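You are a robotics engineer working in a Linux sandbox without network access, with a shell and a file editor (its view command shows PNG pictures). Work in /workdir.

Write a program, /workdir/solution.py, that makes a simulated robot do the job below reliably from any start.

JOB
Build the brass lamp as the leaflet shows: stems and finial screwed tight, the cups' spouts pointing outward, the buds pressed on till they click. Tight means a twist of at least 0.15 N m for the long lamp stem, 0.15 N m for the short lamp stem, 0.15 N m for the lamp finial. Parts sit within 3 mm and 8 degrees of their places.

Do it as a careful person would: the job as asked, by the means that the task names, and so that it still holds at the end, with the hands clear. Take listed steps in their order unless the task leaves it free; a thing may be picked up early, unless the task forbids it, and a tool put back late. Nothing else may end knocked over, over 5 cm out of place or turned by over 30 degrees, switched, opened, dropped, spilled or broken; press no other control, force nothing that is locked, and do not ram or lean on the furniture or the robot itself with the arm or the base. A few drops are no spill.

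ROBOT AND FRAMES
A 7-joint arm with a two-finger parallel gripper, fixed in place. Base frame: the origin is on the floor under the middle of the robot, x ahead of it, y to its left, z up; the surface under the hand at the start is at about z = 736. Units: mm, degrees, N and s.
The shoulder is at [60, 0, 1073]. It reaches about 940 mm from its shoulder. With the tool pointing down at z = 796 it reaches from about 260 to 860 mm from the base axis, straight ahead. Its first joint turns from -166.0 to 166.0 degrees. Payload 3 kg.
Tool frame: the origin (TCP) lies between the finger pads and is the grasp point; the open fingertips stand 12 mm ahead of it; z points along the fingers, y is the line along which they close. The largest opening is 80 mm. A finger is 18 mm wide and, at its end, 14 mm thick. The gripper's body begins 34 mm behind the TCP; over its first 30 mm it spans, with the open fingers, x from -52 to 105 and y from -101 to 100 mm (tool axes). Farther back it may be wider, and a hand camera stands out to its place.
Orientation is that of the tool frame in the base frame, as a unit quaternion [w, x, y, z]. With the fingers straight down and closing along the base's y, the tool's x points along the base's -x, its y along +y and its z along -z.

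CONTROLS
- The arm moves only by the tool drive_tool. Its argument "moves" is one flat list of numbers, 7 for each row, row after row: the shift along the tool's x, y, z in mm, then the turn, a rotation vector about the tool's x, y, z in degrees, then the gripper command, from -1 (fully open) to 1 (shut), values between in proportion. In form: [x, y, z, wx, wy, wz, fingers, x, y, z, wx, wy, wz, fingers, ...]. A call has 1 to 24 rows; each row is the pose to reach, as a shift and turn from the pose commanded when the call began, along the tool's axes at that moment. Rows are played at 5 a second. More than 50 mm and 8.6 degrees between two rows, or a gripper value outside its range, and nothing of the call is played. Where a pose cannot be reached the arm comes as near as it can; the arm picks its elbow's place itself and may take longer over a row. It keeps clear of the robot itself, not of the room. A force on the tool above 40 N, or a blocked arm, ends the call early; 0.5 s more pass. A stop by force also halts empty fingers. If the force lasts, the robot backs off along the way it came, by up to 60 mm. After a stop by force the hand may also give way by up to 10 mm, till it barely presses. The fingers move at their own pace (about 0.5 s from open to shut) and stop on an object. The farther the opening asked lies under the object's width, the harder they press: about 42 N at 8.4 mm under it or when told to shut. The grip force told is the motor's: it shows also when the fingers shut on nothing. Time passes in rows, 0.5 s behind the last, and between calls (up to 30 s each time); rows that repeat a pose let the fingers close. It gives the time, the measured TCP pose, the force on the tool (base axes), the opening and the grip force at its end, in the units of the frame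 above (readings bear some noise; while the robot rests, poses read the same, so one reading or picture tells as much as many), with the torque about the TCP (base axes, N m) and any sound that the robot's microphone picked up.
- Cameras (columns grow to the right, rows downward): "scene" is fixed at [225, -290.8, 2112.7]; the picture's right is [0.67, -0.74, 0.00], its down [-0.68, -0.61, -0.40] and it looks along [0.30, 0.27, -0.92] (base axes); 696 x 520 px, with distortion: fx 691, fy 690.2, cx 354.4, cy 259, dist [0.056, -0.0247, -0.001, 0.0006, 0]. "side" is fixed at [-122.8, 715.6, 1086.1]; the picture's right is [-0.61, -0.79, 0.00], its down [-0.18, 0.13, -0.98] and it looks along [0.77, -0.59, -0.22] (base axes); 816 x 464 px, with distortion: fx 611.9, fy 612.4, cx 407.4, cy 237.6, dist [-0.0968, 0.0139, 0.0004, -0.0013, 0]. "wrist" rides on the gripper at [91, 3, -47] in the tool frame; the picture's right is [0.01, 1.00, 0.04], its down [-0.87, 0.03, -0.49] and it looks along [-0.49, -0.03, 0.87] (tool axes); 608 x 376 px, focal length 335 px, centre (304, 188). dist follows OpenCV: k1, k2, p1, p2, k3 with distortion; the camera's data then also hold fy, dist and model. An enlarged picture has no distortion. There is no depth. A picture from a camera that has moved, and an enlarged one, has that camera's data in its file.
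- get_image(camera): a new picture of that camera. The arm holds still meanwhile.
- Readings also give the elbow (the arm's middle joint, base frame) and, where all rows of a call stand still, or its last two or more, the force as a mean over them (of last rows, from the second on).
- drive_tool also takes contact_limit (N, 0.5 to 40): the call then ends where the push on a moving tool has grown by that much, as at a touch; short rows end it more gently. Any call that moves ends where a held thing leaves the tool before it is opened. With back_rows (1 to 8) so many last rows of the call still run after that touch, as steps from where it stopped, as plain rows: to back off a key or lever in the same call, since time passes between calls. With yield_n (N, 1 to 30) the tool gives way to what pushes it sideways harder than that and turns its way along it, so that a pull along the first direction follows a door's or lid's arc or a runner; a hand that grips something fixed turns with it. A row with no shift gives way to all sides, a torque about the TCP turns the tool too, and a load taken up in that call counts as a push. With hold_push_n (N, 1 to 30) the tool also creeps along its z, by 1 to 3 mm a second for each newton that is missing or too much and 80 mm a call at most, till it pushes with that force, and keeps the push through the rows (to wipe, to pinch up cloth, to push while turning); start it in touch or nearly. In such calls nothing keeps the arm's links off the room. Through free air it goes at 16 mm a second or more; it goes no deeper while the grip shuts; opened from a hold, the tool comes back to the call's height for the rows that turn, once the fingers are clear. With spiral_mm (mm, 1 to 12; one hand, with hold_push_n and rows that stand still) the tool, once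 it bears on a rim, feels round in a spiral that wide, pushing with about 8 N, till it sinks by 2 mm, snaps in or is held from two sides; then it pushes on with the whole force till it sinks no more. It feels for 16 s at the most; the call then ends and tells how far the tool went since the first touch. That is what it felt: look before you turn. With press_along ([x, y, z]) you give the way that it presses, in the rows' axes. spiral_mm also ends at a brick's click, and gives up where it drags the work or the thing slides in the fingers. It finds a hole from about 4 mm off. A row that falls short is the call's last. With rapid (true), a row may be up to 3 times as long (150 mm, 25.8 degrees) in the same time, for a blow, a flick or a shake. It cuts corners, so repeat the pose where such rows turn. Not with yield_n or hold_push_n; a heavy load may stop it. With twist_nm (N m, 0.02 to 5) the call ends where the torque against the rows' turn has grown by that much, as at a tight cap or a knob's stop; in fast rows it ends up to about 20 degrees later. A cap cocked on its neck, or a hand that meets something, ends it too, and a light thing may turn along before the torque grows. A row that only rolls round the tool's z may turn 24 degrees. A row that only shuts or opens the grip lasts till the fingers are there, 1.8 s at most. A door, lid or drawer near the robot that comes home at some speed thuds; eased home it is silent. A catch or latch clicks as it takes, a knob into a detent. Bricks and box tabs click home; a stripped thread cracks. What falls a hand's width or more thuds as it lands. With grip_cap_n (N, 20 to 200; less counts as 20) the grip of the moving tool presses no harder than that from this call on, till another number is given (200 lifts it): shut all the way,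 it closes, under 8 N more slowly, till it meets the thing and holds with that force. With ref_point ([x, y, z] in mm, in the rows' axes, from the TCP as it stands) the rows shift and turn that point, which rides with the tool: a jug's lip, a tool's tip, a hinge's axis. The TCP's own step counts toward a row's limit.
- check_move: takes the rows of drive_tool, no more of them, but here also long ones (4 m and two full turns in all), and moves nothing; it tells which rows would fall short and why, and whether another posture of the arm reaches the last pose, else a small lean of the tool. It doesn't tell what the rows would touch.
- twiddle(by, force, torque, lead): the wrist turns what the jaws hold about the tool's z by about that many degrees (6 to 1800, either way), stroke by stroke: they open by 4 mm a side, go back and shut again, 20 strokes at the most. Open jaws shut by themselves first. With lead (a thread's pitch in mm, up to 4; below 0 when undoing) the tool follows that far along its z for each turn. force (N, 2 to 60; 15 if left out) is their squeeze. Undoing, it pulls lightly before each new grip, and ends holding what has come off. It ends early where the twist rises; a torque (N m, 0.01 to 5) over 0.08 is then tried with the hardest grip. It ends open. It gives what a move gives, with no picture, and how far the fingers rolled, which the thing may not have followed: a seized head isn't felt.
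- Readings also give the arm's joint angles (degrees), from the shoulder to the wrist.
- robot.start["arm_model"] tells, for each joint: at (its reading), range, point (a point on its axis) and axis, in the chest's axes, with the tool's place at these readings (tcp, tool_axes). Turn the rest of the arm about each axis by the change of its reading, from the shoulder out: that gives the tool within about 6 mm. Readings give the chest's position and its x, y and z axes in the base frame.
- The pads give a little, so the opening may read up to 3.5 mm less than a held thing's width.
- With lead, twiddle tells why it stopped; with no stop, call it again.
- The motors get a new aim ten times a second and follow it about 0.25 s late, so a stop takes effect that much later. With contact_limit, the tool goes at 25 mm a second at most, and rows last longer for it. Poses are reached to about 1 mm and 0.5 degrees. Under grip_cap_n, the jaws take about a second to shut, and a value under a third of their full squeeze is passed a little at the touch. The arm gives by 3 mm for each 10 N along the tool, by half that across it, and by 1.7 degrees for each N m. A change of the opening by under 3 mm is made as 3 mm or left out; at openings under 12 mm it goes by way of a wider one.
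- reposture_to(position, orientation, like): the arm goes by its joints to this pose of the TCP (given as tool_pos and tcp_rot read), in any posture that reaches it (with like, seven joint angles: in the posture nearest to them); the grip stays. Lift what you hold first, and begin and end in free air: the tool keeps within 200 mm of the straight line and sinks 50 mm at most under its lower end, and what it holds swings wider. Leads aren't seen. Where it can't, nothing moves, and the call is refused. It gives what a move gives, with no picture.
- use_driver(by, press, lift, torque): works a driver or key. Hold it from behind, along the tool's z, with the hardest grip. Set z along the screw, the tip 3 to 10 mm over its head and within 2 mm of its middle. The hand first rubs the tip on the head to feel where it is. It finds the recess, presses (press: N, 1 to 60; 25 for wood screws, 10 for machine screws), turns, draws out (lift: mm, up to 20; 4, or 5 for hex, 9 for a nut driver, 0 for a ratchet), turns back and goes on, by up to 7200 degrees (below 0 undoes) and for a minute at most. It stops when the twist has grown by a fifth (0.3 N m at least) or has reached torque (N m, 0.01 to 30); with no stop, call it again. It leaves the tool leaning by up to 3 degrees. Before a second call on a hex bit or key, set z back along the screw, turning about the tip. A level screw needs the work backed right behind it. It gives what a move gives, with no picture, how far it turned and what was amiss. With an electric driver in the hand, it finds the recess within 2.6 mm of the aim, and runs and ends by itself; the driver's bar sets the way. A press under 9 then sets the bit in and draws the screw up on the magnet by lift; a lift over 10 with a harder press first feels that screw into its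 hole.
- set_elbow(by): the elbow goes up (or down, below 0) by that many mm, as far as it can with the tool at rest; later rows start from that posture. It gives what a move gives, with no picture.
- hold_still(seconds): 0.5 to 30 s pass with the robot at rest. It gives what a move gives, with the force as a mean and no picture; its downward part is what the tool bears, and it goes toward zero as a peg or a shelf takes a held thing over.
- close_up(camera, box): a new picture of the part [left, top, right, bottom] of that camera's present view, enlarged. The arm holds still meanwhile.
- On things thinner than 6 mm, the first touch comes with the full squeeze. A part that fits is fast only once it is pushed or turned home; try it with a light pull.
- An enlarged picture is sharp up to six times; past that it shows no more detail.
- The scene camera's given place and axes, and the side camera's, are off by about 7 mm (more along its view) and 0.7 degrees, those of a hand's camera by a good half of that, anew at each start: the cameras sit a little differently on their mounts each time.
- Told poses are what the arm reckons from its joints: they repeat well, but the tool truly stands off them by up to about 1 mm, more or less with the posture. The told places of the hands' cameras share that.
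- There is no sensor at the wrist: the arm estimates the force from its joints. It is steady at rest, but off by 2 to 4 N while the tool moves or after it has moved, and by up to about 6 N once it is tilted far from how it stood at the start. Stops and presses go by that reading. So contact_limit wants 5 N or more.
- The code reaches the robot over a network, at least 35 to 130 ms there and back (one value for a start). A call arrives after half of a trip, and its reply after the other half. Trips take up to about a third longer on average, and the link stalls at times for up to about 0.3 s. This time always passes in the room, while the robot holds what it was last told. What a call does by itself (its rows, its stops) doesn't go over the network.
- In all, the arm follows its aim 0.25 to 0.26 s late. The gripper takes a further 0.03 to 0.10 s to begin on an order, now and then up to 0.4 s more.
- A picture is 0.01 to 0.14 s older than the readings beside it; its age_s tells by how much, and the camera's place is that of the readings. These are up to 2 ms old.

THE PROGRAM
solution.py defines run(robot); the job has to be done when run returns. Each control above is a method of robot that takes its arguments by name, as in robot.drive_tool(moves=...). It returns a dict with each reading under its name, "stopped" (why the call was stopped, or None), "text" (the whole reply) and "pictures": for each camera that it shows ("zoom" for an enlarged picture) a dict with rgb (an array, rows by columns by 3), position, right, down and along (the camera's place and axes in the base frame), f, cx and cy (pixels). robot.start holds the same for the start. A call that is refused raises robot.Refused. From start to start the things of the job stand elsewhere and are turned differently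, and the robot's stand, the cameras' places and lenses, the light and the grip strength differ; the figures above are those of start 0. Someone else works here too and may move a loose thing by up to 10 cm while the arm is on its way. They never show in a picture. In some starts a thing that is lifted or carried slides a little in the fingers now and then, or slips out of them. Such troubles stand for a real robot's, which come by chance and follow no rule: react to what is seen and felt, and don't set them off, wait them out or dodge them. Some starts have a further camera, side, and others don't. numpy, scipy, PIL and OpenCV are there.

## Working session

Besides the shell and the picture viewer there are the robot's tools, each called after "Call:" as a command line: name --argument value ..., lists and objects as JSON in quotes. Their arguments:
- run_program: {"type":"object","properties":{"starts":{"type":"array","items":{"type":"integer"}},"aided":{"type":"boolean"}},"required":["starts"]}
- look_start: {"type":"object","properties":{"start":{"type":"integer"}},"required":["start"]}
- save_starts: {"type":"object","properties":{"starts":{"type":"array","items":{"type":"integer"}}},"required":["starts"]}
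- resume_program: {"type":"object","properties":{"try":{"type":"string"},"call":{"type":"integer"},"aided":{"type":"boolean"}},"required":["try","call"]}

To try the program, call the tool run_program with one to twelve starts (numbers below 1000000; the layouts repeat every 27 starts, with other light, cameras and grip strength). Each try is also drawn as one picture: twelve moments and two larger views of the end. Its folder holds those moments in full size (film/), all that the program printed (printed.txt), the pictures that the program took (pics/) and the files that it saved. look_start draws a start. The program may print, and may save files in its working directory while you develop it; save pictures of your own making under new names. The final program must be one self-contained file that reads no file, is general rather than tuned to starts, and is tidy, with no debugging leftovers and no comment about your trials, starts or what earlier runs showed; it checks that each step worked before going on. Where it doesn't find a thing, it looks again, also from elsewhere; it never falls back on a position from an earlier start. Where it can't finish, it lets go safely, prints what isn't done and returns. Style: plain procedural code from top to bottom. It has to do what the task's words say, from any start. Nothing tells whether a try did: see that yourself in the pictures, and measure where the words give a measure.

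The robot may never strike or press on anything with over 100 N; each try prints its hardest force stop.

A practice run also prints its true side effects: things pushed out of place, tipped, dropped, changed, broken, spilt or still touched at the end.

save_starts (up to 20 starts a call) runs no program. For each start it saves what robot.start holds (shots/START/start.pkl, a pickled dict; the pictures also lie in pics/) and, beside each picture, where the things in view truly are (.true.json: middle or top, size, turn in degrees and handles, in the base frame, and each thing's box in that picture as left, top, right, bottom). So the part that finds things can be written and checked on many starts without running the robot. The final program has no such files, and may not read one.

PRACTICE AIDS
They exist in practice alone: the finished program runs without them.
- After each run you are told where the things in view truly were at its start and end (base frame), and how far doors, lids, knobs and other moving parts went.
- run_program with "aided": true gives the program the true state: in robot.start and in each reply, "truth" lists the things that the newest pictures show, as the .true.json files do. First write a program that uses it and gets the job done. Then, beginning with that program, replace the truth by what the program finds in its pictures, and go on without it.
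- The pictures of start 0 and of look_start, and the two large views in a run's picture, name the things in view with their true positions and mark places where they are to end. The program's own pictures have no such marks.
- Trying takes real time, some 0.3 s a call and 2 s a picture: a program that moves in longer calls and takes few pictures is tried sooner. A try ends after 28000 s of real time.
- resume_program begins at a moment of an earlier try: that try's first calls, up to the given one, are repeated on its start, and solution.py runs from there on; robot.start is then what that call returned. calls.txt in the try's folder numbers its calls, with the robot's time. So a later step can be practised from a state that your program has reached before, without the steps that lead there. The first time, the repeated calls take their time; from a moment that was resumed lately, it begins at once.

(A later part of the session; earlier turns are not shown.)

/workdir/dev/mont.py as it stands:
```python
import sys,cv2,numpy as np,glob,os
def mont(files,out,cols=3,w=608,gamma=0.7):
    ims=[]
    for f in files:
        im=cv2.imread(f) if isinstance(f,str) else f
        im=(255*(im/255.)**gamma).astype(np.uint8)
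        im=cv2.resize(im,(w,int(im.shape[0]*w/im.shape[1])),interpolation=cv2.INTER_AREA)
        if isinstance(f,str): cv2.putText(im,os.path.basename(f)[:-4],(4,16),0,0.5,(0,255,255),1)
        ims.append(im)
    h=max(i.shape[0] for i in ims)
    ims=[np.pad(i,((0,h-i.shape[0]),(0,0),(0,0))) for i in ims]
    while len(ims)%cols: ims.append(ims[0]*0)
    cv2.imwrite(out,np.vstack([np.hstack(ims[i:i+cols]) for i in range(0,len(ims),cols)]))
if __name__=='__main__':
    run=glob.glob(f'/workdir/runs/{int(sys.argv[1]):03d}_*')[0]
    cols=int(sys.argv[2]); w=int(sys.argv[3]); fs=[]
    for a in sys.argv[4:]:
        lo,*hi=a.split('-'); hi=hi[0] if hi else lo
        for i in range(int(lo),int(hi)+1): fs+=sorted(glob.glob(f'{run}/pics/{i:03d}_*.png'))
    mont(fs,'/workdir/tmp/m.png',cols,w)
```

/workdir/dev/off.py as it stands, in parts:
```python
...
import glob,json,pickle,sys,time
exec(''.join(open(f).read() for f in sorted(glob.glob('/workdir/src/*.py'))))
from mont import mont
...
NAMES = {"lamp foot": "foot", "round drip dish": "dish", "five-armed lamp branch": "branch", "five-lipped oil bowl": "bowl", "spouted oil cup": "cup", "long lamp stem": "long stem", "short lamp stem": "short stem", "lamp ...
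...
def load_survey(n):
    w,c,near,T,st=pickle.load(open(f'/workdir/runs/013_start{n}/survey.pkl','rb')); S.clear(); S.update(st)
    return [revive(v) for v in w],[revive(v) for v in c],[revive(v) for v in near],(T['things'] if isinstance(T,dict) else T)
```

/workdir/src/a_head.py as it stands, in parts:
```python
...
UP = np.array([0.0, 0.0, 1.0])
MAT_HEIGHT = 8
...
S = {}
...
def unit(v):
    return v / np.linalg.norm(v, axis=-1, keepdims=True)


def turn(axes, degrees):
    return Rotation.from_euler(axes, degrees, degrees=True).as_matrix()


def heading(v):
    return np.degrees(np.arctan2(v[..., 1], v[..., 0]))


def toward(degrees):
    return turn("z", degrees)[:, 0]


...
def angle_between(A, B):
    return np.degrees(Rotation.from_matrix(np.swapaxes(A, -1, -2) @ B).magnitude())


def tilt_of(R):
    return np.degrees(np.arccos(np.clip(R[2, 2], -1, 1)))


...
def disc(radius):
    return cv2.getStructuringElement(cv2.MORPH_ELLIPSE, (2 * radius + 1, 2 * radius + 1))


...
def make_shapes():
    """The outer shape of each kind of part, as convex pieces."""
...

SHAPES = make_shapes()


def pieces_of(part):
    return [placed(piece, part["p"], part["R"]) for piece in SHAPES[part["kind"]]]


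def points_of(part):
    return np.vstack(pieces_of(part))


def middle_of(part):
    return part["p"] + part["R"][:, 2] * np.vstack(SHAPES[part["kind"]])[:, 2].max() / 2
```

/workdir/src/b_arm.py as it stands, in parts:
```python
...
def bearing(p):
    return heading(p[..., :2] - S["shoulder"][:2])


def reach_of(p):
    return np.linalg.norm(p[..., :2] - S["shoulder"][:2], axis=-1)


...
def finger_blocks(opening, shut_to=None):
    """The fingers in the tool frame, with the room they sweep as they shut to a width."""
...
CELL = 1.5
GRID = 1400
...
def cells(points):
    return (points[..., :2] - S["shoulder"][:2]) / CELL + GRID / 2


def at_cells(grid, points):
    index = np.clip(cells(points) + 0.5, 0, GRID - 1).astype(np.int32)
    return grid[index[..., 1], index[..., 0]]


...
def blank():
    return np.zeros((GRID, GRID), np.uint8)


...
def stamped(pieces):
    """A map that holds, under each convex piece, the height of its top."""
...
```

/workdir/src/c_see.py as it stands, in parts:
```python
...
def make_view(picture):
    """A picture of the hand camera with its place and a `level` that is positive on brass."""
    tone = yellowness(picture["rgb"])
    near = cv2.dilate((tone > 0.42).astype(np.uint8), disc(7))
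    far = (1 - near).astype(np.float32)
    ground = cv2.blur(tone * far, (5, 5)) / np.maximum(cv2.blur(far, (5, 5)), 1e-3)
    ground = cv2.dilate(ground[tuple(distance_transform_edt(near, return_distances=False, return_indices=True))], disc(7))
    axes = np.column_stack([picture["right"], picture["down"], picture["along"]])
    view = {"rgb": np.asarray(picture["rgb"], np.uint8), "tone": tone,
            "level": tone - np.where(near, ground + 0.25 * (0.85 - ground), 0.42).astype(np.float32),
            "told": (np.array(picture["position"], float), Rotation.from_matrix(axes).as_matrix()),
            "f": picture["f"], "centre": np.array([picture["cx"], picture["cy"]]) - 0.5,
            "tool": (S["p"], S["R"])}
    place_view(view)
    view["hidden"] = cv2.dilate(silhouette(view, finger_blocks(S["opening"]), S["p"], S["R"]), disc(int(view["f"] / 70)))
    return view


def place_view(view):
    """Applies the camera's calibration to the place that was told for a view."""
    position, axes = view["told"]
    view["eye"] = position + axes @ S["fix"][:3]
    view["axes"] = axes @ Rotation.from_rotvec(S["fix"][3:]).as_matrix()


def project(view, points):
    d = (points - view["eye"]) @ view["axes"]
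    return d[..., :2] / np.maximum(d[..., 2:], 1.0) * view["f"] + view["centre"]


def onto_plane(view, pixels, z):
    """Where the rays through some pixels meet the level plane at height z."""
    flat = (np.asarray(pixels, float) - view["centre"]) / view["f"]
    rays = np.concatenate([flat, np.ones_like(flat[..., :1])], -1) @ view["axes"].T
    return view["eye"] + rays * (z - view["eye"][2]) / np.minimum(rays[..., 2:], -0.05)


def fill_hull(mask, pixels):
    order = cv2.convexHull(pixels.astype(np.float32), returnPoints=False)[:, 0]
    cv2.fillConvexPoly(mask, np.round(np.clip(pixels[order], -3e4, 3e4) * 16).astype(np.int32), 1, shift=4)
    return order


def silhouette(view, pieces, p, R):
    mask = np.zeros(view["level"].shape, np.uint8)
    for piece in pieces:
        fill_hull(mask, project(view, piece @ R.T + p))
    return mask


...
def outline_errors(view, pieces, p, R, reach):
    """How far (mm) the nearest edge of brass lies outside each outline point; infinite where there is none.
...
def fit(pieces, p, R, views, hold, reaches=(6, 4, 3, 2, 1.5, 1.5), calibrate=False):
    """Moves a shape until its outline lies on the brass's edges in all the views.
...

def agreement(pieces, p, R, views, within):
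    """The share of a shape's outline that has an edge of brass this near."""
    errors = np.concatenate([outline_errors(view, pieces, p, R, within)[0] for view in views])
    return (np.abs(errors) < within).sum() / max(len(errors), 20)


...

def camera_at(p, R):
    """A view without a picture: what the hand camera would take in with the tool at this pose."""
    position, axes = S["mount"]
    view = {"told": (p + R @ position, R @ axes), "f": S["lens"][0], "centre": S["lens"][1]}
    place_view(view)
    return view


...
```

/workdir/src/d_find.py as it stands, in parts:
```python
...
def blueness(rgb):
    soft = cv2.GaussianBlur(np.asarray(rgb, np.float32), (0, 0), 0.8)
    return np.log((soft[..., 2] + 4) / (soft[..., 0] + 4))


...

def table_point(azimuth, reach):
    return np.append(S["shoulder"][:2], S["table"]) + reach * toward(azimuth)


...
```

View /workdir/tmp/m.png

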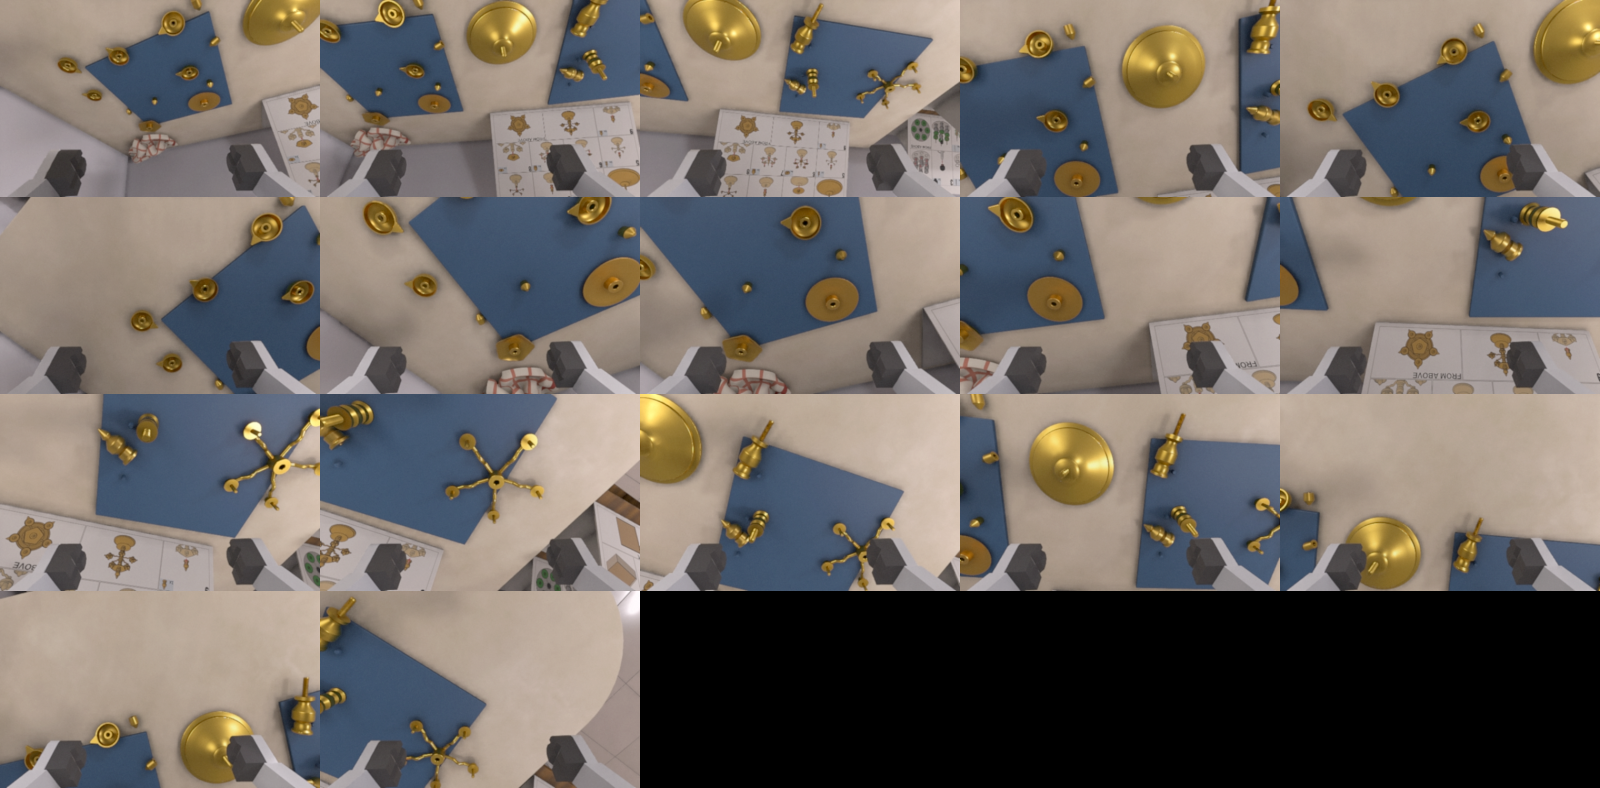

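```bash
cd /workdir && python3 - <<'E'
t=open('src/c_see.py').read()
a=t.index('def agreement'); b=t.index('def camera_at')
t=t[:a]+'''def agreement(part, views):
    """How well (0 to 1) the visible outline of a part lies on edges of brass."""
    marks = []
    for view in views:
        blur = 0.6 + 0.7 * np.linalg.norm(part["p"] - view["eye"]) / view["f"]
        errors = outline_errors(view, SHAPES[part["kind"]], part["p"], part["R"], 3 * blur)[0]
        marks += list(np.exp(-0.5 * (errors / blur) ** 2))
    return sum(marks) / max(len(marks), 30)


FREE = np.diag([1e-5, 1e-5, 1e-3, 0.3, 0.3, 0.05])
UPRIGHT = np.diag([1e-5, 1e-5, 1e-5, 1e7, 1e7, 0.05])
RESTING = np.diag([1e-5, 1e-5, 0.05, 1e7, 1e7, 0.05])


'''+t[b:]
t=t.replace('''    view["hidden"] = cv2.dilate(silhouette(view, finger_blocks(S["opening"]), S["p"], S["R"]), disc(int(view["f"] / 70)))
    return view
''','''    fingers = silhouette(view, finger_blocks(S["opening"]), S["p"], S["R"])
    view["hidden"] = view["fingers"] = cv2.dilate(fingers, disc(int(view["f"] / 70)))
    return view


def hide(views, parts):
    """Marks what the fingers and these parts cover in the views."""
    for view in views:
        mask = np.zeros_like(view["fingers"])
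        for part in parts:
            if shows(view, part["p"], -110):
                mask |= silhouette(view, SHAPES[part["kind"]], part["p"], part["R"])
        view["hidden"] = view["fingers"] | cv2.dilate(mask, disc(int(view["f"] / 140) + 1))


def shows(view, point, margin=0.0):
    """Whether a point lies inside a view by a margin in mm."""
    depth = (point - view["eye"]) @ view["axes"][:, 2]
    pixel = project(view, point)
    return depth > 20 and min(*pixel, *(view["level"].shape[::-1] - pixel)) * depth / view["f"] > margin
''')
t=t.replace('''"rgb": np.asarray(picture["rgb"], np.uint8), "tone": tone,''','''"rgb": np.asarray(picture["rgb"], np.uint8),''')
open('src/c_see.py','w').write(t)
t=open('src/d_find.py').read()
a=t.index('def table_point')
t=t[:a]+'''def from_above(view, image, height):
    """An image of a view, laid on the map as if it showed the level at this height over the table."""
    origin = np.append(S["shoulder"][:2] - GRID / 2 * CELL, S["table"] + height)
    lens = np.array([[view["f"], 0, view["centre"][0]], [0, view["f"], view["centre"][1]], [0, 0, 1]])
    homography = lens @ view["axes"].T @ np.column_stack([[CELL, 0, 0], [0, CELL, 0], origin - view["eye"]])
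    return cv2.warpPerspective(image.astype(np.float32), homography, (GRID, GRID),
                               flags=cv2.INTER_LINEAR | cv2.WARP_INVERSE_MAP)


def find_mats(views):
    """Maps the mats, and the pegs that stand on them, as far as the views show them."""
    seen, blue, marked = np.zeros((3, GRID, GRID), np.float32)
    for view in views:
        bare = 1 - (cv2.dilate((view["level"] > 0).astype(np.uint8), disc(2)) | view["fingers"])
        mat = (blueness(view["rgb"]) > S["mat tone"]).astype(np.uint8)
        weight = from_above(view, bare, MAT_HEIGHT) * from_above(view, bare, 0) * view["axes"][2, 2] ** 4
        seen += weight
        blue += weight * np.minimum(from_above(view, mat, MAT_HEIGHT), from_above(view, mat, 0))
        light = view["rgb"][..., 2]
        contrast = np.abs(cv2.GaussianBlur(light, (0, 0), 1) / (cv2.medianBlur(light, 15) + 0.1) - 1)
        marked += weight * from_above(view, contrast * cv2.erode(mat * bare, disc(3)), MAT_HEIGHT + 3)
    fresh = seen > 0.1
    S["blue"][fresh] = (blue > 0.6 * seen)[fresh]
    S["pegs"][fresh] = (marked > 0.07 * seen + 0.03)[fresh]
    S["floor"] = blank()
    solid = cv2.morphologyEx(S["blue"], cv2.MORPH_OPEN, disc(3))
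    for edge in cv2.findContours(solid, cv2.RETR_EXTERNAL, cv2.CHAIN_APPROX_SIMPLE)[0]:
        if cv2.contourArea(edge) * CELL ** 2 > 15000 and np.linalg.norm(edge.mean((0, 1)) - GRID / 2) * CELL < 900:
            cv2.fillConvexPoly(S["floor"], np.round(cv2.boxPoints(cv2.minAreaRect(edge))).astype(np.int32), MAT_HEIGHT)


def raised_points(views):
    """Points above the table, from features that neighbouring views share."""
    sift = cv2.SIFT_create(contrastThreshold=0.012)
    features = []
    for view in views:
        grey = cv2.normalize(cv2.cvtColor(view["rgb"], cv2.COLOR_RGB2GRAY), None, 0, 255, cv2.NORM_MINMAX)
        keys, codes = sift.detectAndCompute(grey, 1 - cv2.dilate(view["fingers"], disc(6)))
        if len(keys) > 1:
            rays = rays_of(view, np.array([key.pt for key in keys]))
            features.append((view["eye"], unit(rays), codes))
    points = [np.zeros((0, 3))]
    for (eye, rays, codes), (other_eye, other_rays, other_codes) in zip(features, features[1:]):
        matches = cv2.BFMatcher(crossCheck=True).match(codes, other_codes)
        a, b = rays[[m.queryIdx for m in matches]], other_rays[[m.trainIdx for m in matches]]
        across = np.cross(a, b)
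        distance = (np.cross(other_eye - eye, b) * across).sum(1) / (across ** 2).sum(1)
        meet = (np.abs(unit(across) @ (other_eye - eye)) < 3) & (distance > 200) & (distance < 1000)
        points.append((eye + a * distance[:, None])[meet])
    points = np.vstack(points)
    return points[points[:, 2] > S["table"] + 20]


def find_leaflet(views):
    """Maps the leaflet: the large steep plane among the raised points."""
    points = raised_points(views)
    if len(points) < 30:
        return
    trios = points[np.random.default_rng(0).integers(len(points), size=(3000, 3))]
    normals = unit(np.cross(trios[:, 1] - trios[:, 0], trios[:, 2] - trios[:, 0]) + 1e-9)
    on_plane = np.abs(normals @ points.T - (normals * trios[:, 0]).sum(1, keepdims=True)) < 8
    sheet = points[on_plane[np.argmax(on_plane.sum(1) * (np.abs(normals[:, 2]) < 0.75))]]
    sheet = sheet[(np.linalg.norm(sheet[:, None] - sheet, axis=2) < 50).sum(1) > 5]
    if len(sheet) < 25:
        return
    middle = sheet.mean(0)
    normal = np.linalg.svd(sheet - middle, full_matrices=False)[2][2]
    normal *= np.sign(normal @ (S["shoulder"] - middle))
    along = unit(np.cross(UP, normal))
    slope = np.cross(normal, along) / np.cross(normal, along)[2]
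    spread = (sheet - middle) @ along
    edge = middle + np.outer([spread.min() - 30, spread.max() + 30], along) + slope * (S["table"] - middle[2])
    behind = edge + 250 * np.cross(UP, along)
    S["leaflet"] = stamped([np.vstack([edge + z * slope + 6 * UP, behind]) for z in range(0, 270, 6)])
    #D S["dbg"] = (len(points), len(sheet), np.degrees(np.arcsin(normal[2])), np.ptp(spread), edge)


def resting_turns(kind):
    """Lists of the ways in which a part may rest: one list for each side that it can rest on."""
    sweep, step = {"branch": (72, 6), "bowl": (72, 18), "cup": (360, 20)}.get(kind, (1, 1))
    if kind == "lamp" and len(S["built"]) > 3:
        sweep, step = 72, 6
    sides = [[turn("z", yaw) for yaw in range(0, sweep, step)]]
    if kind in ("long stem", "short stem", "finial", "bud"):
        sides.append([turn("ZY", [yaw, 90]) for yaw in range(0, 360, 15)])
    if kind == "cup":
        sides.append([turn("ZY", [yaw, 180]) for yaw in range(0, 360, 20)])
    return sides


def patches(view):
    """Pixel boxes and areas (mm2) of the brass that nothing accounts for, and their places on the table."""
    mask = cv2.morphologyEx((view["level"] > 0) & (1 - view["hidden"]), cv2.MORPH_OPEN, disc(1))
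    found = []
    for x, y, w, h, area in cv2.connectedComponentsWithStats(mask)[2][1:]:
        pixel = np.array([x + w / 2, y + h / 2])
        place = onto_plane(view, pixel, S["table"] + 13)
        scale = (place - view["eye"]) @ view["axes"][:, 2] / view["f"]
        size = max(w, h) * scale
        if area > 30 and area * scale ** 2 > 90 and size < 500 and reach_of(place) < 980:
            if at_cells(S["leaflet"], place) < 25:
                found.append({"view": view, "pixel": pixel, "place": place, "scale": scale, "size": size,
                              "area": area * scale ** 2, "whole": shows(view, place, 0.4 * size + 2)})
    return found


def guesses(patch, kinds):
    """Parts whose silhouettes resemble a patch of brass, the likeliest first."""
    view = patch["view"]
    grain = max(0.7, patch["size"] / 70)
    zoom, side = patch["scale"] / grain, int((1.5 * patch["size"] + 24) / grain)
    offset = side / 2 - zoom * patch["pixel"]
    evidence = np.sign(view["level"]) * (1 - view["hidden"])
    evidence = cv2.warpAffine(evidence, np.column_stack([zoom * np.eye(2), offset]), (side, side))
    window = dict(view, f=view["f"] * zoom, centre=zoom * view["centre"] + offset, level=evidence)
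    found = []
    for kind in kinds:
        for turns in resting_turns(kind):
            tried = []
            for R in turns:
                part = {"kind": kind, "p": np.zeros(3), "R": R}
                part["p"][2] = S["table"] + at_cells(S["floor"], patch["place"]) - points_of(part)[:, 2].min()
                middle = middle_of(part)
                part["p"] += onto_plane(view, patch["pixel"], middle[2]) - middle
                mask = silhouette(window, SHAPES[kind], part["p"], R)
                if not 0.25 < mask.sum() * grain ** 2 / patch["area"] < 2.2:
                    break
                outer = cv2.dilate(mask, disc(3)) - mask
                inner = mask - cv2.erode(mask, disc(3))
                template = (mask / mask.sum() + inner / max(inner.sum(), 1)) / 4 - outer / max(outer.sum(), 1) / 2
                x, y, w, h = cv2.boundingRect(outer | mask)
                scores = cv2.matchTemplate(evidence, template[y:y + h, x:x + w].astype(np.float32), cv2.TM_CCORR)
                _, score, _, corner = cv2.minMaxLoc(scores)
                part["p"] += onto_plane(window, np.subtract(corner, (x, y)) + side / 2, middle[2]) - middle_of(part)
                tried.append(dict(part, score=score))
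            tried.sort(key=lambda part: -part["score"])
            found += tried[:1] + [part for part in tried if angle_between(part["R"], tried[0]["R"]) > 100][:1]
    return sorted(found, key=lambda part: -part["score"])


def refit(part, views, reaches=(6, 4, 3, 3, 2, 2, 1.5)):
    """The part as the views show it, level on the table or a mat if that suits them, with its score."""
    pieces = SHAPES[part["kind"]]
    p, R = fit(pieces, part["p"], part["R"], views, FREE, reaches)
    side = 90 * round(tilt_of(R) / 90)
    if side == 90 and part["kind"] != "cup":
        R = turn("ZY", [heading(R[:, 2]), tilt_of(R)])
    best = dict(part, p=p, R=R)
    best["score"] = agreement(best, views)
    if abs(tilt_of(R) - side) < (25 if part["kind"] == "bud" else 0 if side == 90 else 12):
        level = dict(part, p=p, R=turn("ZY", [heading(R[:, 1]) - 90, side]))
        level["p"] = p + middle_of(best) - middle_of(level)
        height = points_of(level)[:, 2].min() - S["table"]
        level["p"][2] += MAT_HEIGHT * (height > MAT_HEIGHT / 2) - height
        level["p"], level["R"] = fit(pieces, level["p"], level["R"], views, RESTING, (3, 2, 1.5))
        level["score"] = agreement(level, views)
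        if level["score"] > best["score"] - 0.06:
            best = level
    return best


def best_views(point, views):
    showing = [view for view in views if shows(view, point, 5)]
    return sorted(showing, key=lambda view: np.linalg.norm(point - view["eye"]) / view["f"])[:5]


def take_stock(views):
    """Brings the list of loose parts up to date. Gives the places of brass that it can't make out."""
    for part in list(S["parts"]):
        showing = best_views(middle_of(part), views)
        hide(showing, everything_but(part))
        if len(showing) > 1 and not covered(part, showing):
            part.update(refit(part, showing, (3, 2, 1.5)))
            if part["score"] < 0.6:
                forget(part)
    hide(views, everything_but(None))
    waiting = [patch for view in views for patch in patches(view) if confirmed(patch, views)]
    waiting.sort(key=lambda patch: (not patch["whole"], patch["scale"] / patch["size"]))
    puzzles = []
    for patch in waiting:
        showing = best_views(patch["place"], views)
        hide(showing + [patch["view"]], everything_but(None))
        for rest in patches(patch["view"]):
            tries = sum(np.linalg.norm(place - rest["place"]) < 25 for place in puzzles)
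            if np.linalg.norm(rest["place"] - patch["place"]) > patch["size"] / 2 or tries > 2:
                continue
            part = recognise(rest, showing, PARTS)
            if part:
                S["parts"].append(part)
            else:
                puzzles.append(rest["place"])
    return [place for place in puzzles
            if all(np.linalg.norm(points_of(part) - place, axis=1).min() > 20 for part in everything_but(None))]


def recognise(patch, views, kinds):
    """The part that a patch of brass shows, if at least two views bear it out."""
    likely = guesses(patch, kinds)
    fitted = [refit(part, views) for part in likely[:5] if part["score"] > max(0.45, likely[0]["score"] - 0.13)]
    fitted = [part for part in fitted if part["score"] > 0.62 and not covered(part, views)]
    #D S.setdefault("tried", []).append([(p["kind"], round(tilt_of(p["R"])), round(float(p["score"]), 2)) for p in fitted] or (patch["place"].round(), [(p["kind"], round(p["score"], 2)) for p in likely[:2]]))
    return max(fitted, key=lambda part: part["score"] - 0.05 * (tilt_of(part["R"]) > 135), default=None)


def confirmed(patch, views):
    """Whether most views of its place show brass there."""
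    votes = []
    for view in best_views(patch["place"], views):
        x, y = project(view, patch["place"]).astype(int)
        r = int((6 + patch["size"] / 4) * view["f"] / np.linalg.norm(patch["place"] - view["eye"]))
        window = np.s_[max(y - r, 0):y + r + 1, max(x - r, 0):x + r + 1]
        if not view["fingers"][y, x]:
            votes.append(((view["level"][window] > 0) & (view["hidden"][window] == 0)).mean() > 0.08)
    return len(votes) > 0 and np.mean(votes) > 0.55


def covered(part, views):
    """Whether fewer than two views show the better half of a part."""
    masks = [silhouette(view, SHAPES[part["kind"]], part["p"], part["R"]) for view in views]
    return sum(2 * int((mask & view["hidden"]).sum()) < mask.sum() for mask, view in zip(masks, views)) < 2


def everything_but(part):
    return [other for other in S["parts"] + [S["lamp"]] if other and other is not part]


def forget(part):
    S["parts"] = [other for other in S["parts"] if other is not part]


def find_lamp(views):
    """Looks for the lamp, as far as it is built, anywhere in the views."""
    hide(views, [])
    large = sorted((patch for view in views for patch in patches(view) if patch["area"] > 7000),
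                   key=lambda patch: (not patch["whole"], patch["scale"]))
    likely = [part for patch in large[:8] for part in guesses(patch, ["lamp"])[:1]]
    best = max(likely, key=lambda part: part["score"], default=None)
    if not best or best["score"] < 0.55:
        return False
    p, R = fit(SHAPES["lamp"], best["p"], best["R"], best_views(best["p"], views), UPRIGHT, (16, 12, 8, 6, 4, 3))
    S["lamp"] = dict(best, p=p, R=R)
    return True


'''+t[a:]
open('src/d_find.py','w').write(t)
t=open('src/c_see.py').read()
a=t.index('def onto_plane'); b=t.index('def fill_hull')
t=t[:a]+'''def rays_of(view, pixels):
    flat = (np.asarray(pixels, float) - view["centre"]) / view["f"]
    return np.concatenate([flat, np.ones_like(flat[..., :1])], -1) @ view["axes"].T


def onto_plane(view, pixels, z):
    """Where the rays through some pixels meet the level plane at height z."""
    rays = rays_of(view, pixels)
    return view["eye"] + rays * (z - view["eye"][2]) / np.minimum(rays[..., 2:], -0.05)


'''+t[b:]
open('src/c_see.py','w').write(t)
t=open('src/a_head.py').read()
t=t.replace('SHAPES = make_shapes()\n','SHAPES = make_shapes()\nPARTS = [kind for kind in SHAPES if kind != "foot"]\n')
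open('src/a_head.py','w').write(t)
t=open('dev/off.py').read()
t=t.replace("exec(''.join(open(f).read() for f in sorted(glob.glob('/workdir/src/*.py'))))","import re\nlog=lambda *a:None\nfor f in sorted(glob.glob('/workdir/src/*.py')): exec(compile(re.sub(r'(?m)^( *)#D ',r'\\1',open(f).read()),f,'exec'))")
open('dev/off.py','w').write(t)
E
cat > dev/t4.py <<'E'
from off import *
ims=[]
for n in map(int,sys.argv[1:]):
    w,c,near,T=load_survey(n); F=S['lamp']['p']; t0=time.time()
    S.update(floor=blank(),leaflet=blank(),blue=blank(),pegs=blank(),built=[0],parts=[]); SHAPES['lamp']=SHAPES['foot']
    fix=S['fix']; S['fix']=fix*0; S['table']=740.; [place_view(v) for v in w]
    find_leaflet(w); ok=find_lamp(w); print(n,'lamp',ok,S['lamp']['p']-F,round(S['lamp']['score'],2),S['dbg'][:4])
    S['fix']=fix; S['table']=F[2]; S['lamp']['p']=F; [place_view(v) for v in w]
    b=np.concatenate([blueness(v['rgb'])[(v['level']<0)&(v['fingers']==0)] for v in near]); S['mat tone']=np.percentile(b,[30,90]).mean()
    find_leaflet(w); t1=time.time(); find_mats(w+near); t2=time.time(); pz=take_stock(w+near); t3=time.time()
    print('  blue',np.percentile(b,[30,90]),'leaf',np.array(S['dbg'][2:4]),'times',np.diff([t0,t1,t2,t3]),'puzzles',np.array(pz).round().tolist(),len(S['parts']),len(S['tried']))
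    out=[]
    for p in S['parts']:
        m=middle_of(p); cand=[t for t in T if NAMES.get(t['name'])==p['kind']]
        t=min(cand,key=lambda t:np.linalg.norm(t['centre']-m)); d=np.linalg.norm(t['centre']-m)
        out.append(f"{p['kind'][:4]} {p['score']:.2f} d{d:.0f} t{tilt_of(p['R']):.0f}/{t['tilt']}")
    print('  ','; '.join(out))
    if len(sys.argv)==2: print(*S['tried'],sep='\n')
    acc=np.zeros((GRID,GRID,3),np.float32); wt=np.zeros((GRID,GRID),np.float32)+1e-6
    for v in near: k=from_above(v,1-v['fingers'],8); acc+=k[...,None]*from_above(v,v['rgb'][...,::-1],8); wt+=k
    im=np.clip(acc/wt[...,None],0,255).astype(np.uint8)
    for m,col in ((S['floor'],(0,255,0)),(S['leaflet'],(0,0,255)),(S['pegs'],(0,0,255)),(stamped([x for p in S['parts'] for x in pieces_of(p)]),(255,255,255))): cv2.drawContours(im,cv2.findContours(m,0,1)[0],-1,col,1)
    c0=cells(F+60*toward(bearing(F))); M=cv2.getRotationMatrix2D(tuple(c0),float(bearing(F)+90),1); M[:,2]+=np.array([400,220])-c0
    ims.append(cv2.warpAffine(im,M,(800,440))[:,::-1])
    pickle.dump(dict(S),open(f'../tmp/stock{n}.pkl','wb'))
mont(ims,'../tmp/m.png',2,800)
E
cd dev && python3 t4.py 2 4 7 18 21 24
```

```text
2 lamp True [1.69 2.55 2.9 ] 0.62 (821, 386, np.float64(28.993204153299626), np.float64(952.8272933440775))
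  blue [-0.17  0.77] leaf [ 29.77 954.75] times [0.93 1.31 4.38] puzzles [[803.0, 220.0, 754.0], [974.0, 62.0, 754.0], [975.0, 40.0, 754.0], [800.0, 163.0, 754.0], [747.0, 195.0, 754.0], [822.0, 204.0, 754.0]] 18 24
   bran 0.88 d7 t0/0; long 0.88 d1 t90/90; shor 0.88 d2 t92/92; dish 0.95 d2 t0/0; cup 0.90 d5 t0/0; bowl 0.90 d1 t2/0; cup 0.90 d5 t0/0; fini 0.79 d1 t90/90; cup 0.92 d6 t0/0; cup 0.86 d6 t0/0; cup 0.90 d6 t0/0; bud 0.74 d784 t106/90; bud 0.88 d828 t107/90; bud 0.94 d2 t90/90; bud 0.95 d2 t90/90; bud 0.91 d1 t90/90; bud 0.86 d3 t106/90; bud 0.93 d28 t90/90
4 lamp True [ 1.26 -1.7  -0.57] 0.58 (763, 438, np.float64(30.559964652185826), np.float64(429.41588945623886))
  blue [-0.26  0.62] leaf [ 30.37 405.07] times [0.78 1.12 4.36] puzzles [[-66.0, 929.0, 751.0], [-65.0, 897.0, 751.0], [-10.0, 862.0, 751.0], [-15.0, 827.0, 751.0]] 16 20
   shor 0.89 d1 t0/0; bran 0.83 d8 t0/0; long 0.88 d1 t89/90; dish 0.96 d1 t0/0; bowl 0.89 d1 t0/0; cup 0.93 d4 t0/0; cup 0.94 d7 t0/0; cup 0.91 d5 t0/0; cup 0.92 d5 t0/0; cup 0.93 d5 t0/0; fini 0.90 d1 t89/90; bud 0.93 d39 t90/90; bud 0.98 d1 t90/90; bud 0.94 d1 t90/90; bud 0.90 d1 t0/0; bud 0.92 d1 t90/90Traceback (most recent call last):
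  File "/workdir/dev/t4.py", line 7, in <module>
    find_leaflet(w); ok=find_lamp(w); print(n,'lamp',ok,S['lamp']['p']-F,round(S['lamp']['score'],2),S['dbg'][:4])
                                                                               ~~~~~~~~~^^^^^^^^^
KeyError: 'score'
```

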